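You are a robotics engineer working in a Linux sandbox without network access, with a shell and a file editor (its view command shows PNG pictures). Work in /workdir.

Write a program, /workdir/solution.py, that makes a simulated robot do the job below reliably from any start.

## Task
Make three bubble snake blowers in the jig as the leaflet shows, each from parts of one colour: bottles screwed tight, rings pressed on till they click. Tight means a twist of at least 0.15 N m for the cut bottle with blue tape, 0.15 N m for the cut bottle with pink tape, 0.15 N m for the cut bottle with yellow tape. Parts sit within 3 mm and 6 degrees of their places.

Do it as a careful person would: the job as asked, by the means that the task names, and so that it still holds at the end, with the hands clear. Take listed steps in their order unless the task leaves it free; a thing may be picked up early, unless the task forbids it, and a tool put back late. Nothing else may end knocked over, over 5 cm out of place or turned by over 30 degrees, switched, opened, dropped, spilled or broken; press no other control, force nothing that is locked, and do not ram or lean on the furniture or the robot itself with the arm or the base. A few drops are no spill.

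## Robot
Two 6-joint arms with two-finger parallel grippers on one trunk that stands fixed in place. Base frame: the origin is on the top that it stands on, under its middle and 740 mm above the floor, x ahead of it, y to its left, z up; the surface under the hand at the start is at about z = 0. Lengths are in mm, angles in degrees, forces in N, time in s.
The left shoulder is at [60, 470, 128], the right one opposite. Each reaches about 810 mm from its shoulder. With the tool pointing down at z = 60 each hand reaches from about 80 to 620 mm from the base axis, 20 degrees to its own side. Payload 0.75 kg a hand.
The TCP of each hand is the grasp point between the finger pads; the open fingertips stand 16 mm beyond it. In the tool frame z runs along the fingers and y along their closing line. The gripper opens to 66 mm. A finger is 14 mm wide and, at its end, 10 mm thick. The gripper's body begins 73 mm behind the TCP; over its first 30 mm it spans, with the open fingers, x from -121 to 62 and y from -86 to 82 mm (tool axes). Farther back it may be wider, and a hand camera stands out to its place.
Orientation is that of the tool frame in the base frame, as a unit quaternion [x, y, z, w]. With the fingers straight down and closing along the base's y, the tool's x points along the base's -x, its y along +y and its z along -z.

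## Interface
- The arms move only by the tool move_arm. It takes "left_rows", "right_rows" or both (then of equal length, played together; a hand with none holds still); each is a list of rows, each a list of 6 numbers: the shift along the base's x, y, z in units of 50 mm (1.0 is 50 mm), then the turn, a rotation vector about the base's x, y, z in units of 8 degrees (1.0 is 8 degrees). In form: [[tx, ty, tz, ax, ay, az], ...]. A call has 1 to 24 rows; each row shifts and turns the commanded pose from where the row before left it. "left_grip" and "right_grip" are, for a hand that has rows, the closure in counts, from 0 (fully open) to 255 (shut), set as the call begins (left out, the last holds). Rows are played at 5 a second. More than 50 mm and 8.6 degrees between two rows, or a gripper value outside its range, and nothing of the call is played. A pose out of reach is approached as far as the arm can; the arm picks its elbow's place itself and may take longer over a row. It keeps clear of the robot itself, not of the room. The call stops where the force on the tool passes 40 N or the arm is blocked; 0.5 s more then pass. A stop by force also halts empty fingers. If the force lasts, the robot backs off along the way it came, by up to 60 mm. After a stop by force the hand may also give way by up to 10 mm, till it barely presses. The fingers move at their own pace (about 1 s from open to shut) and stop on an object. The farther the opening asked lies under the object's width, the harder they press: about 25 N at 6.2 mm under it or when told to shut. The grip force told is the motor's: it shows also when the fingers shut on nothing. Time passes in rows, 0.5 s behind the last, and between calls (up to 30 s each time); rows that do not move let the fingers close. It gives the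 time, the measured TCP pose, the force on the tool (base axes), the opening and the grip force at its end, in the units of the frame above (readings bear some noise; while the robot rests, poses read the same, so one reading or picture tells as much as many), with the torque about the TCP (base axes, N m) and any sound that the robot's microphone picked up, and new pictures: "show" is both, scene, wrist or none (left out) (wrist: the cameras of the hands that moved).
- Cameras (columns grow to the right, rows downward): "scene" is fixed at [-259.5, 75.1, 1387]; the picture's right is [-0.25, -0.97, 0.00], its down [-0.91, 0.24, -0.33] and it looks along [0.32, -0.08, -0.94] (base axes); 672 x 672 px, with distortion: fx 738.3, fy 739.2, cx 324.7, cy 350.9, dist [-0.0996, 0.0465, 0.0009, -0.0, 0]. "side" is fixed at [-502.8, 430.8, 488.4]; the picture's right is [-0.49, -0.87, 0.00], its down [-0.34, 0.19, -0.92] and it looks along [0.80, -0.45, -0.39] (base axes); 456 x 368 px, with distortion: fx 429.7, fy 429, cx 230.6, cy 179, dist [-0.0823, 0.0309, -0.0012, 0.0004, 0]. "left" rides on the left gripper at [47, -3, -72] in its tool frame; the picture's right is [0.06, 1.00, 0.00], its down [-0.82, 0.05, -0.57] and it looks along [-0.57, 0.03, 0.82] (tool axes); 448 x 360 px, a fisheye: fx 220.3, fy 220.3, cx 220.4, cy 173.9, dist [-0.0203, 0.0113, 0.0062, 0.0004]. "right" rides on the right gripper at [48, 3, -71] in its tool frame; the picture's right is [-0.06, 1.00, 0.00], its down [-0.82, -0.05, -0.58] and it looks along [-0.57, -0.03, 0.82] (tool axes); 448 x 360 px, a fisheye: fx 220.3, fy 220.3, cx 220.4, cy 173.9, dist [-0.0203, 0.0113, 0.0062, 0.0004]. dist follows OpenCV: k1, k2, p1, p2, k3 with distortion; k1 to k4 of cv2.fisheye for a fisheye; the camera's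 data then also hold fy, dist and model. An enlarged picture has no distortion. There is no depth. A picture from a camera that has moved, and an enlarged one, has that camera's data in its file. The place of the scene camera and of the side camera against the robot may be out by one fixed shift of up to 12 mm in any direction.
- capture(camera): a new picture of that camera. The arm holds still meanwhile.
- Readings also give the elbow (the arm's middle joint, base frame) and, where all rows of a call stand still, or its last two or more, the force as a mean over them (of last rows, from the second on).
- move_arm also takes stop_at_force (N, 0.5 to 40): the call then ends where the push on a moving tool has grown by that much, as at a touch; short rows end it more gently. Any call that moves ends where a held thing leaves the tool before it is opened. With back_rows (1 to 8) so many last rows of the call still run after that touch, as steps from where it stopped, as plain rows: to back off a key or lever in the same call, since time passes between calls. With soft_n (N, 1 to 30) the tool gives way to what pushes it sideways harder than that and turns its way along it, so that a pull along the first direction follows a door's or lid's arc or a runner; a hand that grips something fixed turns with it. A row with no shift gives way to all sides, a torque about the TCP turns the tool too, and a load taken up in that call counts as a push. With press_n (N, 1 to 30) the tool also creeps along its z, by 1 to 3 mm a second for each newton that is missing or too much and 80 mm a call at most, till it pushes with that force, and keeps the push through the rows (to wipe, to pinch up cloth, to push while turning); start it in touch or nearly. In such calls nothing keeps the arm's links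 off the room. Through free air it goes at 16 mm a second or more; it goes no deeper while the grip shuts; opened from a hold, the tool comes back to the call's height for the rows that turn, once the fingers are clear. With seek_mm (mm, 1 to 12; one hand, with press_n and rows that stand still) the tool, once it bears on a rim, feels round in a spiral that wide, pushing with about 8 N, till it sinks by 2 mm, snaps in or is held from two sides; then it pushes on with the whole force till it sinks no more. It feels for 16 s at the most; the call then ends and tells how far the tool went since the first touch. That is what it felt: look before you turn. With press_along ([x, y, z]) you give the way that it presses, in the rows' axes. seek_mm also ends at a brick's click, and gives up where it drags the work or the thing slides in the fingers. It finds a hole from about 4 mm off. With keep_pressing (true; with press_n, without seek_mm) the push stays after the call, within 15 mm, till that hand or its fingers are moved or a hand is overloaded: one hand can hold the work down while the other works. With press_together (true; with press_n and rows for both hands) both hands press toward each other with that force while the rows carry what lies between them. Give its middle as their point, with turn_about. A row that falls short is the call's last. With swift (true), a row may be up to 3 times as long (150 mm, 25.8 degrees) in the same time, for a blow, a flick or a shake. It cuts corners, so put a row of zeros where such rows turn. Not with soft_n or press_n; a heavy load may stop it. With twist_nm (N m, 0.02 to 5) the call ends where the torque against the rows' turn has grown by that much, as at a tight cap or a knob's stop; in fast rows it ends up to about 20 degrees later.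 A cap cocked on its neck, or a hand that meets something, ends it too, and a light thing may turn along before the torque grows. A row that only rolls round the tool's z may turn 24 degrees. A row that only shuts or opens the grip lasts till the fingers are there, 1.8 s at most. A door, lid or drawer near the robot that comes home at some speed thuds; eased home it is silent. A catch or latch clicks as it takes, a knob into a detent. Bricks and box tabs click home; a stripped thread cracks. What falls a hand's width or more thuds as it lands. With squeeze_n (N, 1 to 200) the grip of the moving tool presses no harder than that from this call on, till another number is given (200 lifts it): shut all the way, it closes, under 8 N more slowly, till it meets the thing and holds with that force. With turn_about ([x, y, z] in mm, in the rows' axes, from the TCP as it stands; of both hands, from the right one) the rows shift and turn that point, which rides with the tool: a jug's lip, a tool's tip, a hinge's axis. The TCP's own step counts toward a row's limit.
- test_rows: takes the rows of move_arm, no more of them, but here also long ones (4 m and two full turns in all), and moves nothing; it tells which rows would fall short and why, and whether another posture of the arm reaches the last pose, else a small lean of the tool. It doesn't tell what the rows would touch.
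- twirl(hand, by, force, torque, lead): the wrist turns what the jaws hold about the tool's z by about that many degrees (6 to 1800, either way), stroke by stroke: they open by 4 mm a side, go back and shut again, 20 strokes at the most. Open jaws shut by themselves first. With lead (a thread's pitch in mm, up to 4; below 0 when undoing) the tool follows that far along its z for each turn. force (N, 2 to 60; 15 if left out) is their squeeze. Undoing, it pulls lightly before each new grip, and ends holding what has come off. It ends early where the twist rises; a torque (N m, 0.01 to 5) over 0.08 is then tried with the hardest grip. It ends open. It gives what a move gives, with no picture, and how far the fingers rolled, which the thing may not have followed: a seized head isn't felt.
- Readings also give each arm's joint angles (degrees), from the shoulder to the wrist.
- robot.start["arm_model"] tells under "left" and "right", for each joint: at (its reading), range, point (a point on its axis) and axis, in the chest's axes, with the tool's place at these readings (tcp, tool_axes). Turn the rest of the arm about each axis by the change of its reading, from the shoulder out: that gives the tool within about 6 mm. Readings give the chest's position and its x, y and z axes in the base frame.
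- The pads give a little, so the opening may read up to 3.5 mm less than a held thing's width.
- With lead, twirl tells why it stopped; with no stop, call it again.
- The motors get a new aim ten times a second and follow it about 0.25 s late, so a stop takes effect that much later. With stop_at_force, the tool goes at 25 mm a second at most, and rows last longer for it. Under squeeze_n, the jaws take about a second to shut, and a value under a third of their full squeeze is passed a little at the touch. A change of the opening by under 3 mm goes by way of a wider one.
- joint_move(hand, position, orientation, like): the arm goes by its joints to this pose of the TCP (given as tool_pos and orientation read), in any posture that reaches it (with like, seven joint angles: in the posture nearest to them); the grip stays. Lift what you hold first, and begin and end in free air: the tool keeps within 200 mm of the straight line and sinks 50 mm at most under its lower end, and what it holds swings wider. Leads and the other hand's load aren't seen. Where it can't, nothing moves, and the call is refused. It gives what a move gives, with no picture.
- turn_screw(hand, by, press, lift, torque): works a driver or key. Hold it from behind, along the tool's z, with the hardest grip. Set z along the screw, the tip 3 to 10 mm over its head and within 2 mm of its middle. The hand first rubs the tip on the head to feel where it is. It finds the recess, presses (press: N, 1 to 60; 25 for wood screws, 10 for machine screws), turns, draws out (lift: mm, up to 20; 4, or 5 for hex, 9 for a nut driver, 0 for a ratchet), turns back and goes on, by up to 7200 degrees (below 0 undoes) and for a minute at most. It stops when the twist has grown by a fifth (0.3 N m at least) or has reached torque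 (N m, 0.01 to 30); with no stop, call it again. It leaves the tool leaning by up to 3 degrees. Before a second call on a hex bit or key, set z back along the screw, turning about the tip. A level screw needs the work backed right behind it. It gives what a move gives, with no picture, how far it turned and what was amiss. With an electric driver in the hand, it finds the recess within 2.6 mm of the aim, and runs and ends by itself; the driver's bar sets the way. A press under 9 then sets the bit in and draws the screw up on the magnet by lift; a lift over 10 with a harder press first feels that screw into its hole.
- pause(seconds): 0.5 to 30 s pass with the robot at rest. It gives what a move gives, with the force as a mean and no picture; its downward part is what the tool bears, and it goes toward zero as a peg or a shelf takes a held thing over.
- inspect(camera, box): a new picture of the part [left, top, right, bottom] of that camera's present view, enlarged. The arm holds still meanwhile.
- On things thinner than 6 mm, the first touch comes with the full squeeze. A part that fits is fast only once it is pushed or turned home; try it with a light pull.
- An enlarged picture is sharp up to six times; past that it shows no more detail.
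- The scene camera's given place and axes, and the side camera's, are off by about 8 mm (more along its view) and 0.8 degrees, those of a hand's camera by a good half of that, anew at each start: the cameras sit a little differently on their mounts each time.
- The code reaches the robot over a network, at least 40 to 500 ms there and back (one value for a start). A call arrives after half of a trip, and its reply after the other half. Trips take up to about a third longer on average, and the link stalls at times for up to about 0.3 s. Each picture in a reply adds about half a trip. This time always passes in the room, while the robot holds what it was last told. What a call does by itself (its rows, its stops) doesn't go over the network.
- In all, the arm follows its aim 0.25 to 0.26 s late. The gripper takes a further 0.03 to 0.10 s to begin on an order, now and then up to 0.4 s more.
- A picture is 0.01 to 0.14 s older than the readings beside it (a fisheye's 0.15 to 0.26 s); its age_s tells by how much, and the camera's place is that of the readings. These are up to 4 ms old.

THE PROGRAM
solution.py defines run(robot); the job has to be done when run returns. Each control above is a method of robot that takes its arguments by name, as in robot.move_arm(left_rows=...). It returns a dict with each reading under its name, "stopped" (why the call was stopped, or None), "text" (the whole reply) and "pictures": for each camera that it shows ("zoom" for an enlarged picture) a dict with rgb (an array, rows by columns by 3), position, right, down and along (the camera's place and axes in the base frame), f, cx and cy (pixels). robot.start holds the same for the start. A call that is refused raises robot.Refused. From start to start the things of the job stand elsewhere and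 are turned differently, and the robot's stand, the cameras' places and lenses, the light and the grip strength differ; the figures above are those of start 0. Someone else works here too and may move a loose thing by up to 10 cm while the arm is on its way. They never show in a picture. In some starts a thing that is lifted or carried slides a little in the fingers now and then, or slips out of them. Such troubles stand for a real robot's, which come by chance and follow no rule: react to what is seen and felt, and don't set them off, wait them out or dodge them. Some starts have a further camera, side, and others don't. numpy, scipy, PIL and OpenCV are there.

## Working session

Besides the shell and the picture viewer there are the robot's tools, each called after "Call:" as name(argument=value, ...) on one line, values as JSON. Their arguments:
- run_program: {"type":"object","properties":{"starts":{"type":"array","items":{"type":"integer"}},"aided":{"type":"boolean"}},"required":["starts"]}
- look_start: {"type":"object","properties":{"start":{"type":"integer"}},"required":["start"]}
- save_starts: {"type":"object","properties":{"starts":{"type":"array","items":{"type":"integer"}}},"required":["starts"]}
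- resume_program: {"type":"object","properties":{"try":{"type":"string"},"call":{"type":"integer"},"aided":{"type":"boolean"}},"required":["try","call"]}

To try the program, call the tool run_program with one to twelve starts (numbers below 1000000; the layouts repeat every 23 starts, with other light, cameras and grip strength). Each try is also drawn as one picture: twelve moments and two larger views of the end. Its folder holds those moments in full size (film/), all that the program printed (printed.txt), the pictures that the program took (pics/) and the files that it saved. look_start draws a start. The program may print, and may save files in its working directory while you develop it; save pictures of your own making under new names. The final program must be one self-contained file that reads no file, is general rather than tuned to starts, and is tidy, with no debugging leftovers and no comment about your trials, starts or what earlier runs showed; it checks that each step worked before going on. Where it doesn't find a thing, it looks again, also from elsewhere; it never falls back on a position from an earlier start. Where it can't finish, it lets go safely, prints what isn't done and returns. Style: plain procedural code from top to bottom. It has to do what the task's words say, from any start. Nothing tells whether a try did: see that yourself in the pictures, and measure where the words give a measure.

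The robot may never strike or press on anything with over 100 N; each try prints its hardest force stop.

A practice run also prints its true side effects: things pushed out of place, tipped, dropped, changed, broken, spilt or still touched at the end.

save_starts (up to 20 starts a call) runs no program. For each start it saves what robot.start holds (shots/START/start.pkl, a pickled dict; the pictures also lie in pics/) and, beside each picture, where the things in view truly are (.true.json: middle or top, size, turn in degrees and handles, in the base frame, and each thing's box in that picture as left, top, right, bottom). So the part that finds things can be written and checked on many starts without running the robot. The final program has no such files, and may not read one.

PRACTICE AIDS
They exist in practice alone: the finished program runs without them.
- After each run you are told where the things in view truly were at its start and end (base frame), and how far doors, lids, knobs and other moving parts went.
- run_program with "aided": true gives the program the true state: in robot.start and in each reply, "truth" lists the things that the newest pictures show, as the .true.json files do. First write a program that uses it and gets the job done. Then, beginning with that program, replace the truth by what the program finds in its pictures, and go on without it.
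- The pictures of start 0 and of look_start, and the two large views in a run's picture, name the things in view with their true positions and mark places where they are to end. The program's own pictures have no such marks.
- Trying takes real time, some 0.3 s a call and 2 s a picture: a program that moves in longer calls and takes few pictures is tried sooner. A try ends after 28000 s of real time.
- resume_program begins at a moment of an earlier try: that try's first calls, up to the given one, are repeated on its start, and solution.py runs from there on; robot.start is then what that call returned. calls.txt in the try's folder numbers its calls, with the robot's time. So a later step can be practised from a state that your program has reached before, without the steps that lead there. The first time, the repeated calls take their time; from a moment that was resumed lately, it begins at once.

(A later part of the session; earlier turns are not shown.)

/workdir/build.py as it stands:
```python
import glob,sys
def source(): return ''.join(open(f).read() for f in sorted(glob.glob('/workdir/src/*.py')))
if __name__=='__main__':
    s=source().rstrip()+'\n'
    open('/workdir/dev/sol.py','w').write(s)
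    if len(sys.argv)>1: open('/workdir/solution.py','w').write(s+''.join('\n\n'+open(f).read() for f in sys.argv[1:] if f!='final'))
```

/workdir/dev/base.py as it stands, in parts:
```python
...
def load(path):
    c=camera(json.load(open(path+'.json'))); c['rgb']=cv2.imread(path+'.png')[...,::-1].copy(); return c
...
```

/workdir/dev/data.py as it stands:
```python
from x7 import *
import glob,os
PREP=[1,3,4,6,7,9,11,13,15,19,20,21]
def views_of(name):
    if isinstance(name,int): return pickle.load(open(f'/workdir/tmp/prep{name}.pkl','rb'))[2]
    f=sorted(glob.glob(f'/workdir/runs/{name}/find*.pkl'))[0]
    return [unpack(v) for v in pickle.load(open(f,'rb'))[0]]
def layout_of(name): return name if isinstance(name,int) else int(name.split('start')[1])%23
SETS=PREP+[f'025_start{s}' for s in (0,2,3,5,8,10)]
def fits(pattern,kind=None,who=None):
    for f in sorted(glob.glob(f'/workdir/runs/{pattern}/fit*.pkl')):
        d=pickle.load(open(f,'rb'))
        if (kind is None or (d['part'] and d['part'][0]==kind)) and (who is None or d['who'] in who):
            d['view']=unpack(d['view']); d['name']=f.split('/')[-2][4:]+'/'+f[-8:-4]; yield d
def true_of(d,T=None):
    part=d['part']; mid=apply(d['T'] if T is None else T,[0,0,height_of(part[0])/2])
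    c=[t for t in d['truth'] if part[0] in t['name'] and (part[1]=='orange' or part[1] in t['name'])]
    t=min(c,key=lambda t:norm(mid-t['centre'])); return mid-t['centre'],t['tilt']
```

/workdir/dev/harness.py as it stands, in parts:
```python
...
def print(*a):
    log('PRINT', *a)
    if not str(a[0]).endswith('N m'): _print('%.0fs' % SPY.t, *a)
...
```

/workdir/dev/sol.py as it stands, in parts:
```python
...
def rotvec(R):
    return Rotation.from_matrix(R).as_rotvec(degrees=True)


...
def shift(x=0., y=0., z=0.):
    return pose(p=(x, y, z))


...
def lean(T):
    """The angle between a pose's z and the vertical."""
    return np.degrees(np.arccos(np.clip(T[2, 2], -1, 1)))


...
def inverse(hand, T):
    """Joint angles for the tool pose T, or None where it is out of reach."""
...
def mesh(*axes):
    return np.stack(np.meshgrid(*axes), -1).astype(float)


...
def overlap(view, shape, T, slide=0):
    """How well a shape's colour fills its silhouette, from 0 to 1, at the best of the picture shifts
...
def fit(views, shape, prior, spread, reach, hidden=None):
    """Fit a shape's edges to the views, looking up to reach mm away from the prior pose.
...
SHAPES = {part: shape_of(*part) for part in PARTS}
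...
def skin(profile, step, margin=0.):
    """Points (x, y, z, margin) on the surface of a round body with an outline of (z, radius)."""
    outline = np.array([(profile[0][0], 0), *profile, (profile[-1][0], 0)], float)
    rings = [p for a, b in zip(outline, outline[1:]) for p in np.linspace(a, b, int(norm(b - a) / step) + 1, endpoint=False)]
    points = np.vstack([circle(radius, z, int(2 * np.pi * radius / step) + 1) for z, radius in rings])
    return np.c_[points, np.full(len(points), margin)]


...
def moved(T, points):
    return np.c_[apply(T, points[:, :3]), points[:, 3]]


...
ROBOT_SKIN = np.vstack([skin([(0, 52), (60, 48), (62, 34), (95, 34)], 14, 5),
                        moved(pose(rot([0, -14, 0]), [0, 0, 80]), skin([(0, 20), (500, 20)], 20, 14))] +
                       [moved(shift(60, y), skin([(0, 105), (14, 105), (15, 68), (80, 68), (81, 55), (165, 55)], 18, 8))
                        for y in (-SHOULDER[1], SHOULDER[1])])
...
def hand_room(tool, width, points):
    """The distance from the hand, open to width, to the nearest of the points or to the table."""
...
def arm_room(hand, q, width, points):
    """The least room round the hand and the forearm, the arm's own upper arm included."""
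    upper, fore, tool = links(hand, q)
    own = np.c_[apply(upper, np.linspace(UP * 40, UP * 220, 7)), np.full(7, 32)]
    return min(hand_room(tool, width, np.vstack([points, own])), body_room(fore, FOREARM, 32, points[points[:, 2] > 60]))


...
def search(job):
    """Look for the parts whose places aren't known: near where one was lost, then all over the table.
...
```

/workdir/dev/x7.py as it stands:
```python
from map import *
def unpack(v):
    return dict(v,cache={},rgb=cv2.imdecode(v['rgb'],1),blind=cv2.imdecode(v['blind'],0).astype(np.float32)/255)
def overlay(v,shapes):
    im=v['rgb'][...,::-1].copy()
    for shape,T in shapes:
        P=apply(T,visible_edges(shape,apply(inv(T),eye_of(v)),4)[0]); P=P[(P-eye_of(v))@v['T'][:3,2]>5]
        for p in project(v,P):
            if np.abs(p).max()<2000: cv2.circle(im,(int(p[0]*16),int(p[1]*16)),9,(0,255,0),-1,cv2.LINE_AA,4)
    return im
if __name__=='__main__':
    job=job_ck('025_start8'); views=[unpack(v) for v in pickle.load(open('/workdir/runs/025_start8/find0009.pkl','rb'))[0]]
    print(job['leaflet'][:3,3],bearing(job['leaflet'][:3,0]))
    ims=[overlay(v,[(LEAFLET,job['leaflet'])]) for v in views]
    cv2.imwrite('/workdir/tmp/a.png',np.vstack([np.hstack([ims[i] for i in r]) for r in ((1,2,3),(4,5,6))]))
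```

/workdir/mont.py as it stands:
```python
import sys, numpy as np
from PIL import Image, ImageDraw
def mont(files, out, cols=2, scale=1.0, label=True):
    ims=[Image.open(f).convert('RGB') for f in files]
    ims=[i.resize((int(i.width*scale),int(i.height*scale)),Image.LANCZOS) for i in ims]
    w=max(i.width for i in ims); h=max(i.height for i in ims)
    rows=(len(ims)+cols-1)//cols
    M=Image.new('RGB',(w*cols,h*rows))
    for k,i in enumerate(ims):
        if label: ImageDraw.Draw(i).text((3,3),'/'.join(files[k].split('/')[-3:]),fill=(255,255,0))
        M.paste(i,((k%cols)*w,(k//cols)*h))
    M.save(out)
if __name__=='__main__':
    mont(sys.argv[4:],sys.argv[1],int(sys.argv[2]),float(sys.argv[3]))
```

Call:
run_program(starts=[26], aided=true)

```text
start 26: the program ran to its end; ended at 86 s after 864 calls; force stops 0; side effects: none; picture: runs/030_start26/film.png
truly, at the start (base frame, mm): blue mouthpiece middle [272.0, 294.0, 22.0], turned -103.0 degrees; one-way valve middle [93.0, 315.0, 13.0], turned 2.0 degrees; blue terry hood middle [281.0, -516.0, 11.0], turned 43.0 degrees; pink mouthpiece middle [166.0, 385.0, 22.0], turned 178.0 degrees; one-way valve middle [215.0, 132.0, 13.0], turned -113.0 degrees; pink terry hood middle [159.0, 19.0, 11.0], turned 54.0 degrees; yellow mouthpiece middle [155.0, 217.0, 22.0], turned -26.0 degrees; one-way valve middle [380.0, -6.0, 13.0], turned -43.0 degrees; yellow terry hood middle [188.0, -226.0, 11.0], turned 47.0 degrees; cut bottle with blue tape middle [156.0, 160.0, 24.0], turned -66.0 degrees; blue clamp ring middle [426.0, -188.0, 7.0], turned 141.0 degrees; cut bottle with pink tape middle [344.0, 366.0, 58.0], turned -65.0 degrees; pink clamp ring middle [326.0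, -406.0, 7.0], turned 138.0 degrees; cut bottle with yellow tape middle [305.0, 250.0, 24.0], turned 94.0 degrees; yellow clamp ring middle [140.0, -83.0, 7.0], turned -37.0 degrees; peg board middle [426.0, 241.0, 17.0], turned -91.0 degrees
truly, at the end (base frame, mm): blue mouthpiece middle [272.0, 294.0, 22.0], turned -103.0 degrees; one-way valve middle [93.0, 315.0, 13.0], turned 2.0 degrees; blue terry hood middle [281.0, -516.0, 11.0], turned 43.0 degrees; pink mouthpiece middle [166.0, 385.0, 22.0], turned 178.0 degrees; one-way valve middle [215.0, 132.0, 13.0], turned -113.0 degrees; pink terry hood middle [159.0, 19.0, 11.0], turned 54.0 degrees; yellow mouthpiece middle [155.0, 217.0, 22.0], turned -26.0 degrees; one-way valve middle [380.0, -6.0, 13.0], turned -43.0 degrees; yellow terry hood middle [188.0, -226.0, 11.0], turned 47.0 degrees; cut bottle with blue tape middle [156.0, 160.0, 24.0], turned -66.0 degrees; blue clamp ring middle [426.0, -188.0, 7.0], turned 141.0 degrees; cut bottle with pink tape middle [344.0, 366.0, 58.0], turned -65.0 degrees; pink clamp ring middle [326.0, -406.0, 7.0], turned 138.0 degrees; cut bottle with yellow tape middle [305.0, 250.0, 24.0], turned 94.0 degrees; yellow clamp ring middle [140.0, -83.0, 7.0], turned -37.0 degrees; peg board middle [426.0, 241.0, 17.0], turned -91.0 degrees
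```

```bash
cd /workdir && cat > /tmp/q2.py <<'E'
import pickle,re,numpy as np
out=pickle.load(open('/workdir/runs/030_start26/reach.pkl','rb'))
for grip in (255,0):
    D={}
    for g,dx,dy,t in out:
        if g!=grip: continue
        if 'short' in t:
            k=int(re.search(r'row (\d+)',t)[1]); s=float(re.search(r'short by (\S+)',t)[1]); D[dx,dy]='%3.0f'%(16+130-10*(k-5)+s) if k>4 else '  X'
        else: D[dx,dy]='  .'
    print('grip',grip,'dy',' '.join('%3d'%-y for y in np.arange(-180,1,16)))
    for dx in np.arange(-20,181,8)[::-1]:
        if dx<165 and (dx>70 or dx%16==4): print('%11d'%dx,' '.join(D.get((dx,dy),'   ') for dy in np.arange(-180,1,16)))
E
python3 /tmp/q2.py
```

```text
grip 255 dy 180 164 148 132 116 100  84  68  52  36  20   4
        164               .   .   .   .   .   .   .   .   .
        156               .   .   .   .   .   .   .   .   .
        148           .   .   .   .   .   .   .   .   .   .
        140           .   .   .   .   .   .   .   .   .   .
        132       .   .   .   .   .   .   .  44  47  47  48
        124       .   .   .   .   .   .  45  47  58  67  69
        116   .   .   .   .   .   .  45  47  69 104 105  78
        108   .   .   .   .   .   .  47  69 107 107 107 110
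        100   .   .   .   .   .  45  64 107 107 107 110 110
         92   .   .   .   .   .  47 103 107 107 107 110 110
         84   .   .   .   .   .  51 107 107 107 110        
         76   .   .   .   .  47  69 107 107 107            
         68   .   .   .   .  47  75 107 107                
         52   .   .   .   .  47 107 107                    
         36   .   .   .   .  69 106 112                    
         20   .   .   .  50  74 111                        
          4   .   .   .  51  91 111                        
        -12   .   .   .  51 110 111                        
grip 0 dy 180 164 148 132 116 100  84  68  52  36  20   4
        164               .   .   .   .   .   .   .   .   .
        156               .   .   .   .   .   .   .   .   .
        148           .   .   .   .   .   .   .   .   .   .
        140           .   .   .   .   .   .   .   .   .   .
        132       .   .   .   .   .   .   .   .  45  45  49
        124       .   .   .   .   .   .   .  45  45  58  61
        116   .   .   .   .   .   .   .  45  45  69 105 108
        108   .   .   .   .   .   .  38  47  69 107 110 110
        100   .   .   .   .   .   .  47  67 105 108 110 110
         92   .   .   .   .   .  45  62 107 107 110 110 110
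         84   .   .   .   .   .  47 105 107 107 110        
         76   .   .   .   .  44  62 107 107 110            
         68   .   .   .   .  47  69 107 107                
         52   .   .   .   .  49 107 112                    
         36   .   .   .   .  69 111 112                    
         20   .   .   .  48  74 111                        
          4   .   .   .  51 100 111                        
        -12   .   .   .  51 107 111                        
```

```bash
cd /workdir && cat > /tmp/q.py <<'E'
import sys; sys.path.insert(0,'/workdir/dev')
from data import *
import re
out=pickle.load(open('/workdir/runs/029_start26/reach.pkl','rb'))
G=[];B=[]
for poses,q,text in out:
    k=int(re.search(r'row (\d+)',text)[1]) if 'short' in text else None
    if k and k>7: B.append(poses[k]); G.append(shift(z=3)@poses[k-1])
    if not k: G+=[shift(z=4)@poses[-1],poses[-2],poses[-4]]
G,B=np.array(G),np.array(B); left=np.ones(len(B),bool)
grid=mesh(np.arange(-140,101,12),np.arange(-108,109,12),np.arange(-160,30,12)).reshape(-1,3)
def rz(A,p): X=A[:,:3,:3]@p+A[:,:3,3]; return np.hypot(X[:,0]-60,X[:,1]-470),X[:,2]
Hs=np.arange(0,260,6); cands=[]
for p in grid:
    (rg,zg),(rb,zb)=rz(G,p),rz(B,p)
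    o=np.argsort(zg); R=np.minimum.accumulate(rg[o]); zs=zg[o]
    lim=R[np.maximum(np.searchsorted(zs,zb)-1,0)]
    cands.append(rb<lim)
cands=np.array(cands)
for it in range(8):
    i=(cands&left).sum(1).argmax(); hit=cands[i]&left; r,z=rz(B[hit],grid[i])
    print(grid[i],hit.sum(),'r',np.percentile(r,[0,50,100]),'z',np.percentile(z,[0,50,100])); left&=~hit
print(left.sum())
E
python3 /tmp/q.py
```

```text
[ -8.  60. -16.] 81 r [ 64.6  90.7 256.4] z [ 26.4 107.1 122.1]
[ -8. -48.  -4.] 74 r [ 66.5  99.9 123.7] z [ 50.7  95.6 105.3]
[ 64.  84. -28.] 30 r [ 27.1  74.9 107.4] z [  7.3  43.3 119.3]
[  4. -48. -40.] 27 r [105.2 115.5 124.9] z [ 67.3  97.2 102.8]
[ -20.  -24. -124.] 17 r [110.  129.3 162.3] z [135.3 156.9 217.1]
[-8. 12.  8.] 15 r [115.1 122.9 154.2] z [21.9 83.6 87.8]
[ 28. 108.  -4.] 11 r [51.2 60.9 78.8] z [15.5 52.9 66.3]
[  64. -108.   20.] 8 r [21.9 57.5 64.9] z [ 2.9  5.7 71.1]
60
```

```bash
cd /workdir && cat > /tmp/q.py <<'E'
import sys; sys.path.insert(0,'/workdir/dev')
from data import *
bad,good=pickle.load(open('/tmp/reach.pkl','rb'))
TB=[T for f,T,_ in bad if f[0][2]>120]; TG=[T for f,T in good if f[0][2]>120][::2]
for R,h in [(90,79),(96,79),(102,79),(96,70),(102,88)]:
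    P=moved(shift(60,470),skin([(0,R),(h,R)],10,0))
    b=np.array([hand_room(T,66,P) for T in TB]); g=np.array([hand_room(T,66,P) for T in TG])
    print(R,h,'bad',np.percentile(b,[10,50,90,97,99,100]),'good',np.percentile(g,[1,5,10,20,30]))
P=moved(shift(60,470),skin([(0,102),(79,102)],10,0))
for T in TB:
    if hand_room(T,66,P)>8: print(T[:3,3],inverse('left',T).round(),hand_room(T,66,P).round(),arm_room('left',inverse('left',T),66,ROBOT_SKIN).round())
E
python3 /tmp/q.py
```

```text
90 79 bad [ 1.1 13.  21.2 24.9 26.1 27.2] good [-2.   0.7  5.3 10.  14.3]
96 79 bad [ 0.   8.  16.5 19.6 20.8 23.6] good [-2.   0.7  3.5  7.4 10.8]
102 79 bad [ 0.   3.2 11.2 14.2 15.8 22.7] good [-2.   0.4  2.2  5.3  7.8]
96 70 bad [ 3.4 10.4 18.3 21.3 22.7 24. ] good [-2.   1.1  6.8 11.7 14.6]
102 88 bad [ 0.   1.2  8.5 11.4 13.3 22.7] good [-2.   0.   0.   1.9  5.4]
[203.7 564.   48.9] [-33. -25. 151.  -0.  54.  67.] 10.0 20.0
[ 17.7 311.2  55.6] [119. -20. 147. -13.  63. 137.] 9.0 25.0
[198.4 569.4  59.3] [ -8. -14. 146. -25.  69. 140.] 15.0 27.0
[133.6 335.4  85.8] [  49.  -25.  144.   10.   73. -145.] 15.0 30.0
[207.1 482.4  85.1] [ -23.  -14.  140.   13.   82. -158.] 11.0 30.0
[215.8 447.9  54.5] [   8.  -29.  152.   -0.   57. -138.] 9.0 18.0
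[143.8 348.4  92.4] [  55.  -37.  149.   -0.   68. -127.] 12.0 6.0
[208.2 580.4  28.8] [-23. -24. 157. -19.  40.  71.] 9.0 16.0
[174.5 343.7  69. ] [   8.   -7.  145.   34.   77. -148.] 15.0 28.0
[ 45.5 294.   50.2] [127. -17. 151. -32.  62. 130.] 10.0 23.0
[227.5 442.5  56.2] [ 27. -25. 151. -17.  58. 110.] 12.0 20.0
[214.4 546.2  41.1] [ -50.   -7.  144.   22.   67. -149.] 18.0 21.0
[171.5 344.2  49.3] [  48.  -26.  151.   -0.   54. -116.] 9.0 17.0
[214.6 452.9  45.6] [   6.  -28.  154.   -0.   54. -145.] 9.0 4.0
[200.8 475.   88. ] [  -2.  -38.  150.   -0.   68. -144.] 12.0 8.0
[  2.5 339.7  92.6] [ 114.  -38.  149.   -0.   69. -135.] 12.0 11.0
[191.  380.   88.2] [  18.  -28.  146.   14.   70. -124.] 14.0 11.0
[ -9.5 331.   90.1] [  82.   -8.  141.   26.   86. -152.] 9.0 30.0
[202.1 445.7  87.8] [ 10. -37. 150.  -0.  67. 129.] 10.0 7.0
[193.6 546.7  86.2] [-17. -25. 144. -10.  73. 144.] 14.0 30.0
[193.2 385.2  81.7] [   7.  -16.  143.   20.   77. -146.] 12.0 30.0
[216.7 537.1  64. ] [ 17.  -7. 146. -35.  76. 149.] 14.0 27.0
[177.8 393.2  90.7] [ 42. -26. 144.  -6.  76. 158.] 14.0 30.0
[169.8 342.   46.7] [  49.  -25.  152.   -0.   53. -101.] 10.0 17.0
[163.2 348.1  83.8] [  20.   -4.  138.   23.   86. -156.] 14.0 30.0
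[177.9 365.3  89.4] [ 80. -10. 143. -29.  84. 149.] 11.0 27.0
[ 45.1 311.2  60.4] [122. -13. 145. -22.  72. 146.] 9.0 23.0
[136.3 314.3  59.4] [  22.   -8.  149.   38.   73. -147.] 10.0 24.0
[  8.1 329.2  97.3] [124. -28. 144. -11.  75. 140.] 9.0 22.0
[127.6 336.7  91.1] [  63.  -36.  148.   -0.   67. -114.] 9.0 2.0
[188.1 554.6  95.1] [-15. -33. 147. -15.  71. 114.] 9.0 5.0
[137.4 332.   23.6] [  61.  -23.  156.   -0.   47. -150.] 9.0 -4.0
[202.6 520.5  84.7] [  1. -15. 140. -16.  81. 154.] 11.0 30.0
[128.6 340.4  89.3] [  62.  -36.  149.   -0.   67. -136.] 13.0 17.0
[209.8 377.6  28.7] [ 32. -20. 152.  -0.  48. -96.] 12.0 18.0
[194.7 524.8  87.4] [ -33.  -26.  144.    8.   74. -151.] 12.0 30.0
[ 93.2 335.4  86.6] [  67.  -27.  145.    7.   75. -156.] 11.0 30.0
[206.4 389.4  57.8] [ 56. -13. 146. -24.  69. 143.] 12.0 24.0
[203.8 524.4  90.9] [-21. -35. 148.  -0.  67. 111.] 11.0 3.0
[213.5 499.   89.7] [ 22. -23. 147. -25.  76. 134.] 8.0 11.0
[206.1 518.9  93.7] [ -3. -29. 145. -13.  73. 130.] 9.0 13.0
[199.5 491.1  92.3] [  -9.  -38.  149.   -0.   69. -136.] 10.0 12.0
[ -2.1 320.8  54. ] [ 113.  -28.  152.   -0.   56. -136.] 12.0 25.0
[224.5 449.   50.8] [  7. -26. 152.  -0.  55.  87.] 9.0 17.0
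[173.4 363.5  89.3] [ 60. -28. 146. -13.  71. 128.] 11.0 11.0
[199.1 395.   86. ] [  12.  -28.  146.   14.   70. -126.] 12.0 13.0
[218.8 417.   53.4] [   1.  -23.  150.   17.   59. -117.] 10.0 19.0
[205.1 538.3  89.5] [ -9. -28. 146. -14.  70. 123.] 15.0 14.0
[165.6 548.5  91.6] [-37. -41. 151.  -0.  70. 159.] 17.0 12.0
[228.7 493.6  52.8] [ -24.  -21.  149.   16.   60. -123.] 13.0 21.0
[208.9 525.6  88.8] [ -37.  -29.  146.   14.   70. -122.] 14.0 10.0
[210.5 556.5  55.8] [-13. -26. 152. -18.  56. 101.] 10.0 18.0
[213.9 404.4  50.4] [ 23. -26. 151.  -0.  55. 133.] 14.0 29.0
[141.1 338.6  91.4] [  29.   -6.  137.   22.   89. -156.] 9.0 30.0
[208.  518.5  86.3] [-18. -34. 148.  -0.  66.  74.] 9.0 4.0
[155.2 343.3  23.9] [  53.  -23.  156.   -0.   47. -150.] 10.0 -5.0
[28.8 77.3 36.5] [101.   6. 129. -37.  22.  59.] 23.0 0.0
[ 32.5 301.9  64.8] [132. -20. 150. -30.  66. 130.] 10.0 20.0
[151.3 322.   62.3] [  16.   -8.  148.   37.   74. -146.] 11.0 24.0
[189.1 353.7  51.9] [ 42. -25. 150.  -0.  55. -75.] 13.0 21.0
[175.6 344.4  68.2] [   5.   -9.  148.   36.   75. -146.] 11.0 23.0
[230.1 392.   43.3] [ 57. -19. 154. -38.  55. 122.] 9.0 13.0
[205.6 536.8  91.8] [ -25.  -33.  147.   -0.   66. -104.] 16.0 9.0
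[177.3 356.8  64.2] [ 82.  -5. 144. -31.  78. 152.] 9.0 27.0
[181.1 557.   88.1] [ -36.  -36.  149.   -0.   67. -131.] 12.0 12.0
[178.8 392.9  89.7] [ 33. -38. 150.  -0.  68. 143.] 14.0 11.0
[ 12.8 330.2  89.8] [119. -26. 144.  -8.  75. 152.] 15.0 30.0
```

```bash
cd /workdir && cat > /tmp/q.py <<'E'
import re,glob,collections,numpy as np
D=collections.defaultdict(list); N=collections.defaultdict(list); M=collections.defaultdict(list); TR=[]
for f in glob.glob('/workdir/runs/027*/log.txt'):
    last='';n=0;k=0
    for l in open(f):
        m=re.match(r'#\d+ \d+s (\S+)',l)
        if m: n=n+1 if m[1]==last else 1; last=m[1]
        if 'PLAN' in l: k=0; kind=re.search(r"'(\w+)'",l)[1]
        m=re.search(r'settle miss \[([^\]]*)\]',l)
        if m:
            k+=1; key=last+(str(k) if 'pick' in last else ''); D[key].append(np.array(m[1].split(),float)); N[key].append(n); n=0
        m=re.search(r'travel miss \[([^\]]*)\]',l)
        if m: TR.append(np.array(m[1].split(),float))
        m=re.search(r'measure_in_hand (\w+)-\w+ ok .* moved \[([^\]]*)\] \[([^\]]*)\]',l)
        if m: M[m[1]].append(np.r_[np.array(m[2].split(),float),np.array(m[3].split(),float)])
P=lambda v:np.percentile(v,[0,5,50,95,100]).round(1)
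for k,v in D.items(): v=np.array(v); print(k,len(v),'z',P(v[:,2]),'xy',P(np.hypot(v[:,0],v[:,1])),'n',P(N[k]))
v=np.array(TR); print('travel z',P(v[:,2]),'xy',P(np.hypot(v[:,0],v[:,1])))
for k,v in M.items(): v=np.array(v); print(k,len(v),'z',P(v[:,2]),'xy',P(np.hypot(v[:,0],v[:,1])),'tilt',P(np.hypot(v[:,3],v[:,4])))
E
python3 /tmp/q.py; python3 dev/ins.py '027*' | grep -v ' ok$' | cut -c1-170;  python3 dev/ins.py '027*' | wc -l; grep -h "STAYS False" runs/027*/log.txt
```

```text
settle<pick1 111 z [-7.8 -4.2  1.3 12.8 18.8] xy [0.1 0.4 1.4 2.7 3.2] n [1. 1. 1. 9. 9.]
settle<pick2 115 z [-4.4 -3.8 -0.1 48.5 54.4] xy [0.1 0.2 0.9 1.4 3.7] n [1. 2. 3. 9. 9.]
settle<hold_over 111 z [-4.3 -3.2 -1.   1.   7.7] xy [0.  0.2 0.5 1.3 2.8] n [1. 2. 4. 9. 9.]
settle<wind_back 38 z [-3.9 -1.7  0.7  1.7  1.9] xy [0.  0.1 0.6 1.3 1.5] n [1.  1.  2.  2.1 3. ]
zoom<find_closely 4 z [-3.9 -3.6  0.2  3.4  3.6] xy [1.2 1.3 1.9 2.3 2.3] n [2. 2. 2. 2. 2.]
travel z [-17.4 -11.5  -0.7   3.9   7.2] xy [0.  0.4 1.6 3.7 7. ]
mouthpiece 21 z [-1.  -0.5  0.5  1.8  3.6] xy [0.1 0.3 1.2 1.8 9. ] tilt [0.1 0.1 0.6 1.1 1.3]
valve 18 z [-1.  -0.8  1.1  2.7  4.5] xy [0.4 0.4 1.  2.  2.4] tilt [0.2 0.6 1.2 2.3 2.3]
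bottle 32 z [-5.2 -4.  -1.6  0.2  2.1] xy [0.6 0.7 2.2 4.9 7.5] tilt [0.1 0.3 1.  1.5 1.7]
hood 18 z [-1.3 -1.2  0.6  1.9  3.3] xy [0.4 0.5 1.1 2.3 2.6] tilt [0.1 0.4 2.  3.8 3.9]
ring 22 z [-2.1 -0.2  0.8  2.1  2.1] xy [0.1 0.1 0.8 3.1 3.2] tilt [ 0.4  0.4  1.7 14.3 16.9]
27 ring-p R t15 #592 6>8.5(7|1.8) 0>5.1(12|1.3) RETRY
32 ring-p R t0 #636 6>12.0(7|1.5) 0>5.2(9|2.5) RETRY
32 ring-p R t0 #650 6>8.7(11|1.6) RETRY
38 bottle-p L t0 #352 12>18.1(6|0.6) 3>11.1(4|0.6) RETRY
42 ring-y R t0 #605 6>9.5(6|1.3) 0>5.4(10|1.2) RETRY
96
```

```bash
cd /workdir && python3 dev/ins.py '027*' ring | cut -c1-150 | head -30; cat > /tmp/q.py <<'E'
import re,glob,collections,numpy as np
n=0;C=collections.Counter();A=collections.Counter()
for f in sorted(glob.glob('/workdir/runs/027*/log.txt')):
    L=open(f).read().split('\n')
    for i,l in enumerate(L):
        m=re.search(r'travel miss \[([^\]]*)\]',l)
        if m:
            who=L[i-1].split()[2]+('2' if L[i-2].startswith('#') and 'travel' in L[i-2] else '1'); A[who]+=1
            if float(m[1].split()[2])<-8:
                C[who]+=1; n+=1
                if n%6==1: print(f[-12:-8]); [print('  ',x[:135]) for x in L[i-3:i+1]]
print({k:(C[k],A[k]) for k in A})
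E
python3 /tmp/q.py
```

```text
24 ring-p R t0 #595 6>7.9(2|0.8) 0>4.3(4|0.4) -4>3.1(15*|0.7) ok
24 ring-y R t0 #628 6>6.4(3|2.1) 0>1.5(4|2.7) -4>-0.4(10|1.3) -9>-1.6(15|0.4) -16>-5.2(20*|0.6) ok
24 ring-b R t15 #666 6>8.3(2|0.9) 0>0.8(5*|1.1) ok
27 ring-y R t0 #561 6>7.2(4|1.9) 0>1.5(4|1.7) -4>0.8(12*|0.4) ok
27 ring-p R t15 #592 6>8.5(7|1.8) 0>5.1(12|1.3) RETRY
27 ring-p R t15 #606 6>9.9(5|0.3) 0>5.5(8|0.3) -4>4.0(5|1.1) -9>3.2(11|1.3) -16>-0.4(16*|2.5) ok
27 ring-b L t15 #641 6>5.7(2|0.3) 0>1.3(4|0.8) -4>0.2(10*|3.1) ok
30 ring-y R t0 #588 6>5.2(3|0.2) 0>0.6(3|0.1) -4>-0.4(14*|0.9) ok
30 ring-p R t15 #618 6>7.0(2|1.4) 0>2.0(6|1.5) -4>1.3(12*|0.8) ok
30 ring-b R t30 #647 6>10.1(5|1.5) 0>1.4(4|1.3) -4>-0.0(9*|1.0) ok
32 ring-y R t0 #609 6>8.2(3|0.1) 0>1.1(3|1.0) -4>-1.2(9*|0.2) ok
32 ring-p R t0 #636 6>12.0(7|1.5) 0>5.2(9|2.5) RETRY
32 ring-p R t0 #650 6>8.7(11|1.6) RETRY
32 ring-p R t0 #662 6>7.5(2|0.7) 0>1.7(3|0.8) -4>-0.2(10*|1.3) ok
32 ring-b R t30 #696 6>3.5(3|1.4) 0>1.8(8*|0.7) ok
38 ring-y R t0 #601 6>6.0(2|0.4) 0>1.2(8*|1.3) ok
38 ring-p R t15 #629 6>10.4(5|0.9) 0>0.8(6|1.1) -4>-0.1(13*|0.9) ok
38 ring-b R t30 #664 6>9.2(4|0.2) 0>-0.3(2*|0.2) ok
42 ring-y R t0 #605 6>9.5(6|1.3) 0>5.4(10|1.2) RETRY
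42 ring-y R t0 #624 6>8.2(4|0.4) 0>2.9(4|1.4) -4>-0.8(11*|1.2) ok
42 ring-p R t30 #656 6>7.2(3|0.4) 0>1.8(5*|0.9) ok
42 ring-b L t30 #689 6>9.6(8|0.6) 0>2.2(4|2.4) -4>1.1(4|0.8) -9>0.8(13*|2.4) ok
rt24
   #124 270s travel<sight_seat  left_rows=24  | [348.5  24.7 140.3] F[-6 10 -1] Tq[0.24, 0.07, 0.01] w14.1 g10  
   #125 271s travel<sight_seat  left_rows=1  | [354.6  15.5 124.3] F[-7 10 -2] Tq[0.18, 0.04, 0.0] w14.1 g10  
   #126 272s travel<sight_seat  left_rows=2  | [356.7  20.  101.8] F[ 0 -1  3] Tq[0.17, 0.18, -0.01] w14.1 g10  
       travel miss [ 1.2 -0.4 -8.1]
rt24
   #551 1188s travel<sight_seat  right_rows=24  | [ 404.6 -298.   185.5] F[-6 -3 -4] Tq[-0.04, -0.24, 0.0] w53.0 g10  
   #552 1192s travel<sight_seat  right_rows=13  | [295.8 -61.1 207.6] F[-3 -3  0] Tq[-0.16, 0.01, 0.01] w53.0 g10  
   #553 1193s travel<sight_seat  right_rows=1  | [300.1 -57.1 187.9] F[ 1 -1  2] Tq[-0.16, 0.02, 0.01] w53.0 g10  
       travel miss [ 2.5  1.  -9.3]
rt27
   #214 371s travel<sight_seat  left_rows=24  | [469.9 212.8 181.5] F[-7  2 -1] Tq[0.03, 0.2, -0.06] w14.3 g11  
   #215 375s travel<sight_seat  left_rows=18  | [ 287.  -125.7  137.2] F[0 0 2] Tq[0.1, 0.11, -0.01] w14.3 g11  
   #216 376s travel<sight_seat  left_rows=1  | [ 286.5 -123.7  111.5] F[ 1 -1  4] Tq[0.16, -0.01, -0.04] w14.3 g11  
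       travel miss [ -0.3   1.8 -14.1]
rt30
   #38 126s lift<pick  left_rows=7  | [380.8  17.5  97.8] F[-1  0 -6] Tq[-0.1, -0.16, -0.09] w34.0 g17  
   #39 130s travel<sight_seat  left_rows=14  | [ 334.9 -119.   125. ] F[-3  7  0] Tq[0.19, -0.02, -0.02] w34.0 g18  
   #40 131s travel<sight_seat  left_rows=2  | [ 336.8 -115.9   96.4] F[ 1 -1  3] Tq[0.14, 0.17, -0.01] w34.0 g17  
       travel miss [ 2.   0.8 -9. ]
rt30
       fit0551 sight_seat bottle-blue ok n5 sup 0.26 match 0.06 moved [ 1.5 -1.3  1. ] [-0.2  0.2  0. ] -> [302.8 104.9  44.9] lean [0.2 0
   #552 1054s travel<bring_over  right_rows=6  | [302.2  91.9 195.9] F[-4 -8 -2] Tq[-0.23, 0.05, 0.03] w52.7 g11  
   #553 1055s travel<bring_over  right_rows=1  | [303.8  95.6 180.6] F[ -4 -10  -2] Tq[-0.25, 0.07, 0.04] w52.7 g12  
       travel miss [  0.6   1.4 -12.3]
rt32
   #399 727s travel<pick  right_rows=24  | [250.  173.1 137.3] F[-1 -2  2] Tq[-0.03, -0.06, -0.01] w66.0 g0  
   #400 728s travel<pick  right_rows=1  | [249.4 171.6  88.5] F[-3 -9  1] Tq[0.19, -0.03, -0.08] w66.0 g0  
   #401 729s travel<pick  right_rows=2  | [252.2 168.9  66.5] F[ -4 -11   0] Tq[0.19, -0.05, -0.06] w66.0 g0  
       travel miss [ 1.7 -2.1 -9.8]
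rt38
   #141 295s zoom<sight_seat inspect camera=left   
       fit0141 sight_seat socket ok n5 sup 0.33 match 0.00 moved [ 1.6  0.1 -0. ] [-0.2  0.1  0.1] -> [301.5  -0.1  -0.1] lean [0.1 0.2] y
   #142 297s travel<bring_over  left_rows=2  | [307.3  -4.5 101.9] F[  7 -10   0] Tq[0.16, 0.01, -0.02] w33.9 g21  
       travel miss [  3.8  -0.3 -10. ]
rt42
   #194 346s travel<sight_seat  left_rows=24  | [353.1  10.3 143. ] F[-6  9 -2] Tq[-0.09, -0.13, -0.02] w14.2 g12  
   #195 348s travel<sight_seat  left_rows=6  | [279.2 -79.5 134.9] F[-6 12 -4] Tq[-0.17, -0.11, 0.0] w14.2 g12  
   #196 348s travel<sight_seat  left_rows=1  | [277.2 -80.8 118. ] F[-3 11 -1] Tq[0.14, 0.14, -0.01] w14.2 g12  
       travel miss [-0.3  1.3 -8.7]
rt42
   #665 1238s set_fingers<pick  left_rows=1 squeeze_n=200 left_grip=0  | [270.9 476.9 246. ] F[1 0 0] Tq[0.01, 0.0, -0.01] w65.9 g0  
   #666 1244s travel<pick  left_rows=23  | [398.9 -17.1  63.4] F[-12  11  -1] Tq[-0.03, -0.16, 0.09] w65.9 g0  
   #667 1245s travel<pick  left_rows=1  | [397.5 -17.3  43.3] F[ 2 -2  3] Tq[0.02, 0.18, -0.11] w65.9 g0  
       travel miss [ -1.1  -0.1 -12.7]
{'travel<pick2': (9, 113), 'travel<sight_seat2': (19, 93), 'travel<bring_over1': (11, 49), 'travel<send_home2': (0, 48), 'travel<bring_over2': (8, 62), 'travel<look_round2': (2, 9), 'travel<pick1': (0, 5), 'travel<sight_seat1': (0, 3)}
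```

```bash
cd /workdir && cat > dev/slides.py <<'E'
import re,glob,sys,numpy as np
for f in sorted(glob.glob('/workdir/runs/%s/log.txt'%sys.argv[1])):
    L=open(f).read().split('\n')
    for i,l in enumerate(L):
        m=re.search(r'(fit\d+) measure_in_hand (\S+) (\w+) .* moved \[([^\]]*)\] \[([^\]]*)\]',l)
        if m:
            v=np.r_[np.array(m[4].split(),float),np.array(m[5].split(),float)]
            if m[3]!='ok' or np.linalg.norm(v[:3])>(7 if 'bottle' in m[2] else 5) or np.linalg.norm(v[3:5])>6: print(f.split('/')[-2],l.strip()[:60],v.round(1),l[l.find('TRUE'):])
E
python3 dev/slides.py '027*'; grep -E "PRINT|PLAN|FOUND" runs/027_start24/log.txt | cut -c1-150 | sed -n '1,12p'
```

```text
027_start24 fit0621 measure_in_hand ring-yellow ok n11 sup 0.22 match 0. [ 0.9  0.8 -2.1  6.8 -6.2  0.1] TRUE [ 304 -204  193] tilt 1 err [ 9.3  3.6 -3.7]
027_start27 fit0129 measure_in_hand mouthpiece-yellow ok n1 sup 0.60 mat [ 0.4  9.   0.4  0.1  1.1 -8.2] TRUE [307 -95  69] tilt 3 err [1.  1.1 2.2]
027_start27 fit0601 measure_in_hand ring-pink ok n11 sup 0.38 match 0.69 [ 1.7  1.7  0.9  9.1 -6.6  0.5] TRUE [306  -1 191] tilt 13 err [-2.  -1.6  2.5]
027_start32 fit0416 measure_in_hand bottle-yellow ok n1 sup 0.33 match 0 [ 7.4  1.3 -1.3 -0.2 -1.4  0.2] TRUE [ 444 -421   95] tilt 1 err [-3.   1.7  1. ]
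027_start32 fit0646 measure_in_hand ring-pink ok n11 sup 0.31 match 0.75 [ -1.3  -2.1   0.8 -10.2   7.3  -0.8] TRUE [ 305 -103  192] tilt 12 err [-4.1  1.7 -0.4]
027_start32 fit0690 measure_in_hand ring-blue ok n11 sup 0.44 match 0.59 [-3.2 -0.5  0.9  1.3 16.9 -0.7] TRUE [306   7 180] tilt 15 err [-2.6  1.1 -0.4]
027_start42 fit0614 measure_in_hand ring-yellow ok n11 sup 0.25 match 0. [ 1.8  2.5 -0.2 12.  -7.9 -1.3] TRUE [306 -55 193] tilt 10 err [-2.5 -0.1 -0.1]
    FOUND of 15: pink hood [452. -15.  10.] l0 m1.71; blue hood [ 163. -590.   11.] l0 m1.70; orange valve [378.  -2.  13.] l0 m1.66; yellow hood [ 15
    PLAN ('mouthpiece', 'blue') at [181.1  55.3  -0.8] lean [0. 0.] yaw 16.3 cost 5.4 right tilt 30 socket blue -> [311.8   7.3  11.4] lean [0.1 0.2] 
    PLAN ('mouthpiece', 'pink') at [590.7 145.4  -6. ] lean [0. 0.] yaw -1.7 cost 5.7 left tilt 30 socket pink -> [312.3 -97.7  11.8] lean [0.1 0.2] y
    PLAN ('mouthpiece', 'yellow') at [ 232.5 -139.     0.4] lean [0. 0.] yaw 6.1 cost 5.8 right tilt 15 socket yellow -> [ 312.9 -202.7   12.2] lean [
    PLAN ('valve', 'orange') at [ 42.7 111.5  -3.3] lean [0. 0.] yaw -0.2 cost 2.1 left tilt 0 socket blue -> [311.8   7.4  41.4] lean [0.1 0.2] yaw 3
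    PLAN ('valve', 'orange') at [377.6  -2.   -0.1] lean [0. 0.] yaw -2.8 cost 2.7 right tilt 15 socket yellow -> [ 312.9 -202.6   42.2] lean [0.1 0.2
    PLAN ('valve', 'orange') at [260.  258.3  -0.5] lean [0. 0.] yaw -0.3 cost 4.8 left tilt 30 socket pink -> [312.4 -97.6  41.8] lean [0.1 0.2] yaw 
PRINT the orange valve is not where it was
    FOUND of 1: orange valve [286. 189.  11.] l0 m1.60
    PLAN ('valve', 'orange') at [286.  188.7  -1.6] lean [0. 0.] yaw -0.8 cost 4.7 left tilt 30 socket pink -> [312.4 -97.6  41.8] lean [0.1 0.2] yaw 
    PLAN ('bottle', 'blue') at [ 356.6 -251.5   12.5] lean [ 39.6 -38.3] yaw -42.0 cost 12.5 right tilt 44 socket None -> [150.   0.   0.] lean [0. 0.
    PLAN ('bottle', 'blue') at [148.8  -6.9   0.1] lean [0. 0.] yaw 80.0 cost 5.1 left tilt 0 socket blue -> [311.8   7.4  43.1] lean [0.1 0.2] yaw -1
```

```bash
cd /workdir && python3 mont.py /tmp/m.png 4 0.8 runs/027_start24/fit0621.jpg runs/027_start27/fit0601.jpg runs/027_start32/fit0690.jpg runs/027_start42/fit0614.jpg; cat dev/t6.py | head -30
```

```text
from data import *
# relative error (in hand - sighted seat) in the camera's horizontal frame
kind=sys.argv[2]; last=None
for d in fits(sys.argv[1],None,('sight_seat','measure_in_hand','pick')):
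    if d['who']=='sight_seat': last=d; continue
    if d['who']=='pick': pk=d; continue
    if last is None or d['part'][0]!=kind: last=None; continue
    v=d['view']; f=unit(v['T'][:3,2]*[1,1,0]); B=np.array([f,np.cross(UP,f),UP])
    e,tilt=true_of(d)
    if last['part']: es=true_of(last)[0]
    else: es=np.zeros(3)
    bottom=e-d['T'][:3,2]*height_of(kind)/2*[1,1,0]
    print(d['name'],v['hand'][0],'pitch %.0f'%(180-lean(v['T'])),'hand',B@e,'seat',B@es,'rel',B@(e-es),'lean',np.degrees(B@d['T'][:3,2])[:2],'prior',np.degrees(B@d['prior'][:3,2])[:2],'true',tilt)
    last=None
```

View /tmp/m.png

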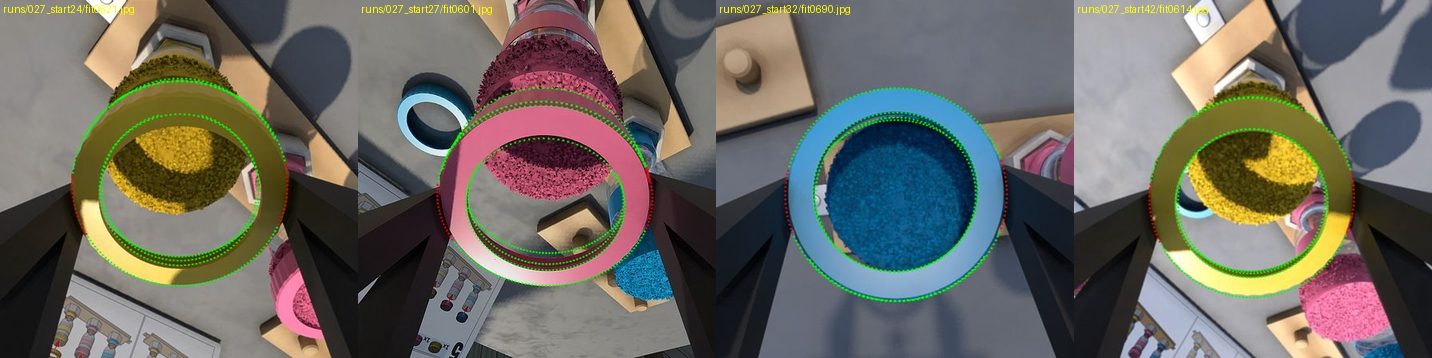

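```bash
cd /workdir/dev && python3 ../build.py && cat > t10.py <<'E'
from data import *
# in-hand fits: score of each swing start versus true tilt
for d in fits(sys.argv[1],sys.argv[2],('measure_in_hand',)):
    if len(d['starts'])<6: continue
    v=d['view']; shape=SHAPES[d['part']]; R=[]
    for s in d['starts']:
        T,sup=fit([v],shape,s,d['spread'],6); R.append((overlap(v,shape,T)[0],sup,lean(T),norm(rotvec(T[:3,:3]@d['prior'][:3,:3].T))))
    R=np.array(R); sc=R[:,:2].mean(1); o=np.argsort(-sc)
    print(d['name'],d['part'][1][0],'true',true_of(d)[1],'chosen %.0f'%lean(d['T']),'first %.2f/%.2f l%.0f |'%tuple(R[0,:3]),' '.join('%.2f/%.2f l%.0f'%tuple(R[i,:3]) for i in o[:4]))
E
OMP_NUM_THREADS=1 python3 t10.py '02[67]*' ring
```

```text
start12/0840 y true 1 chosen 1 first 0.71/0.29 l5 | 0.74/0.37 l1 0.70/0.36 l4 0.71/0.29 l5 0.71/0.29 l5
start12/0868 p true 1 chosen 3 first 0.58/0.29 l4 | 0.59/0.37 l3 0.59/0.32 l3 0.59/0.31 l4 0.58/0.29 l4
start12/0899 b true 3 chosen 1 first 0.80/0.35 l1 | 0.80/0.35 l1 0.80/0.35 l1 0.80/0.35 l2 0.80/0.35 l1
start16/0675 y true 1 chosen 2 first 0.69/0.20 l8 | 0.66/0.38 l2 0.69/0.31 l4 0.68/0.25 l5 0.69/0.20 l8
start16/0707 b true 1 chosen 2 first 0.75/0.37 l2 | 0.75/0.37 l2 0.75/0.36 l3 0.75/0.37 l2 0.70/0.29 l11
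start16/0761 p true 1 chosen 1 first 0.63/0.35 l1 | 0.63/0.36 l1 0.63/0.36 l1 0.63/0.35 l1 0.63/0.35 l1
start17/0695 y true 0 chosen 2 first 0.67/0.22 l9 | 0.72/0.40 l2 0.72/0.40 l2 0.67/0.23 l9 0.68/0.22 l9
start17/0725 p true 1 chosen 1 first 0.62/0.35 l1 | 0.62/0.35 l1 0.62/0.35 l1 0.61/0.33 l3 0.62/0.33 l3
start17/0747 p true 16 chosen 12 first 0.46/0.23 l2 | 0.64/0.25 l12 0.63/0.25 l12 0.53/0.26 l7 0.46/0.23 l2
start18/0559 y true 1 chosen 1 first 0.72/0.43 l1 | 0.73/0.44 l1 0.77/0.38 l2 0.72/0.43 l1 0.72/0.43 l1
start18/0586 p true 1 chosen 0 first 0.74/0.30 l0 | 0.74/0.31 l0 0.76/0.29 l2 0.74/0.30 l0 0.74/0.29 l0
start18/0619 b true 2 chosen 2 first 0.75/0.44 l2 | 0.75/0.46 l2 0.74/0.45 l2 0.74/0.45 l2 0.75/0.44 l2
start22/0538 y true 1 chosen 3 first 0.72/0.35 l3 | 0.72/0.36 l3 0.72/0.35 l3 0.72/0.35 l3 0.72/0.35 l3
start22/0594 p true 1 chosen 2 first 0.75/0.34 l2 | 0.75/0.34 l2 0.75/0.34 l2 0.75/0.34 l2 0.75/0.34 l2
start22/0644 b true 1 chosen 1 first 0.85/0.47 l1 | 0.85/0.49 l1 0.85/0.48 l1 0.86/0.47 l1 0.85/0.48 l1
start22/0678 b true 1 chosen 2 first 0.72/0.41 l2 | 0.72/0.43 l2 0.72/0.42 l2 0.72/0.43 l2 0.72/0.41 l2
start24/0591 p true 0 chosen 1 first 0.66/0.25 l9 | 0.67/0.38 l1 0.67/0.35 l2 0.72/0.20 l4 0.66/0.26 l9
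start24/0621 y true 1 chosen 9 first 0.73/0.22 l9 | 0.74/0.22 l9 0.73/0.22 l9 0.73/0.22 l9 0.73/0.22 l9
start24/0657 b true 0 chosen 2 first 0.75/0.30 l2 | 0.75/0.30 l2 0.75/0.30 l2 0.75/0.30 l2 0.75/0.30 l2
start27/0556 y true 0 chosen 3 first 0.73/0.34 l3 | 0.73/0.35 l3 0.73/0.36 l4 0.73/0.35 l3 0.73/0.35 l3
start27/0589 p true 1 chosen 3 first 0.73/0.36 l3 | 0.73/0.36 l3 0.73/0.36 l3 0.73/0.36 l3 0.73/0.36 l3
start27/0601 p true 13 chosen 11 first 0.69/0.38 l11 | 0.69/0.38 l11 0.69/0.38 l11 0.69/0.38 l11 0.69/0.37 l11
start27/0638 b true 1 chosen 3 first 0.74/0.32 l3 | 0.73/0.33 l3 0.74/0.32 l3 0.73/0.32 l3 0.74/0.24 l3
start30/0586 y true 0 chosen 1 first 0.73/0.23 l5 | 0.76/0.39 l1 0.76/0.39 l1 0.76/0.39 l1 0.73/0.40 l3
start30/0614 p true 1 chosen 2 first 0.71/0.35 l2 | 0.71/0.35 l2 0.71/0.35 l2 0.71/0.35 l2 0.71/0.35 l2
start30/0644 b true 1 chosen 2 first 0.81/0.34 l2 | 0.81/0.34 l2 0.81/0.34 l2 0.81/0.34 l2 0.81/0.34 l2
start32/0606 y true 0 chosen 2 first 0.74/0.22 l9 | 0.77/0.37 l2 0.76/0.37 l2 0.77/0.37 l2 0.76/0.32 l3
start32/0634 p true 0 chosen 2 first 0.65/0.21 l8 | 0.67/0.33 l3 0.67/0.32 l2 0.66/0.32 l2 0.65/0.22 l8
start32/0646 p true 12 chosen 13 first 0.75/0.27 l1 | 0.75/0.32 l13 0.75/0.32 l13 0.75/0.31 l13 0.75/0.27 l0
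start32/0658 p true 4 chosen 4 first 0.70/0.35 l4 | 0.70/0.35 l4 0.71/0.34 l3 0.71/0.34 l3 0.69/0.25 l16
start32/0690 b true 15 chosen 17 first 0.59/0.44 l17 | 0.59/0.45 l18 0.59/0.44 l17 0.59/0.44 l17 0.59/0.44 l17
start38/0598 y true 0 chosen 2 first 0.70/0.23 l8 | 0.72/0.38 l3 0.72/0.37 l2 0.72/0.37 l2 0.70/0.23 l8
start38/0625 p true 0 chosen 1 first 0.70/0.37 l1 | 0.71/0.38 l1 0.70/0.37 l1 0.70/0.38 l1 0.71/0.35 l2
start38/0658 b true 0 chosen 0 first 0.84/0.47 l0 | 0.84/0.47 l0 0.84/0.47 l0 0.84/0.47 l0 0.84/0.47 l0
start42/0595 y true 0 chosen 2 first 0.69/0.36 l1 | 0.71/0.39 l2 0.72/0.37 l2 0.72/0.37 l2 0.71/0.37 l2
start42/0614 y true 10 chosen 14 first 0.70/0.25 l14 | 0.71/0.25 l15 0.70/0.25 l15 0.70/0.25 l14 0.70/0.25 l14
start42/0650 p true 0 chosen 1 first 0.79/0.34 l1 | 0.79/0.34 l1 0.79/0.34 l1 0.79/0.34 l1 0.79/0.34 l1
start42/0682 b true 0 chosen 1 first 0.83/0.33 l1 | 0.83/0.34 l1 0.83/0.34 l1 0.83/0.34 l1 0.83/0.34 l1
```

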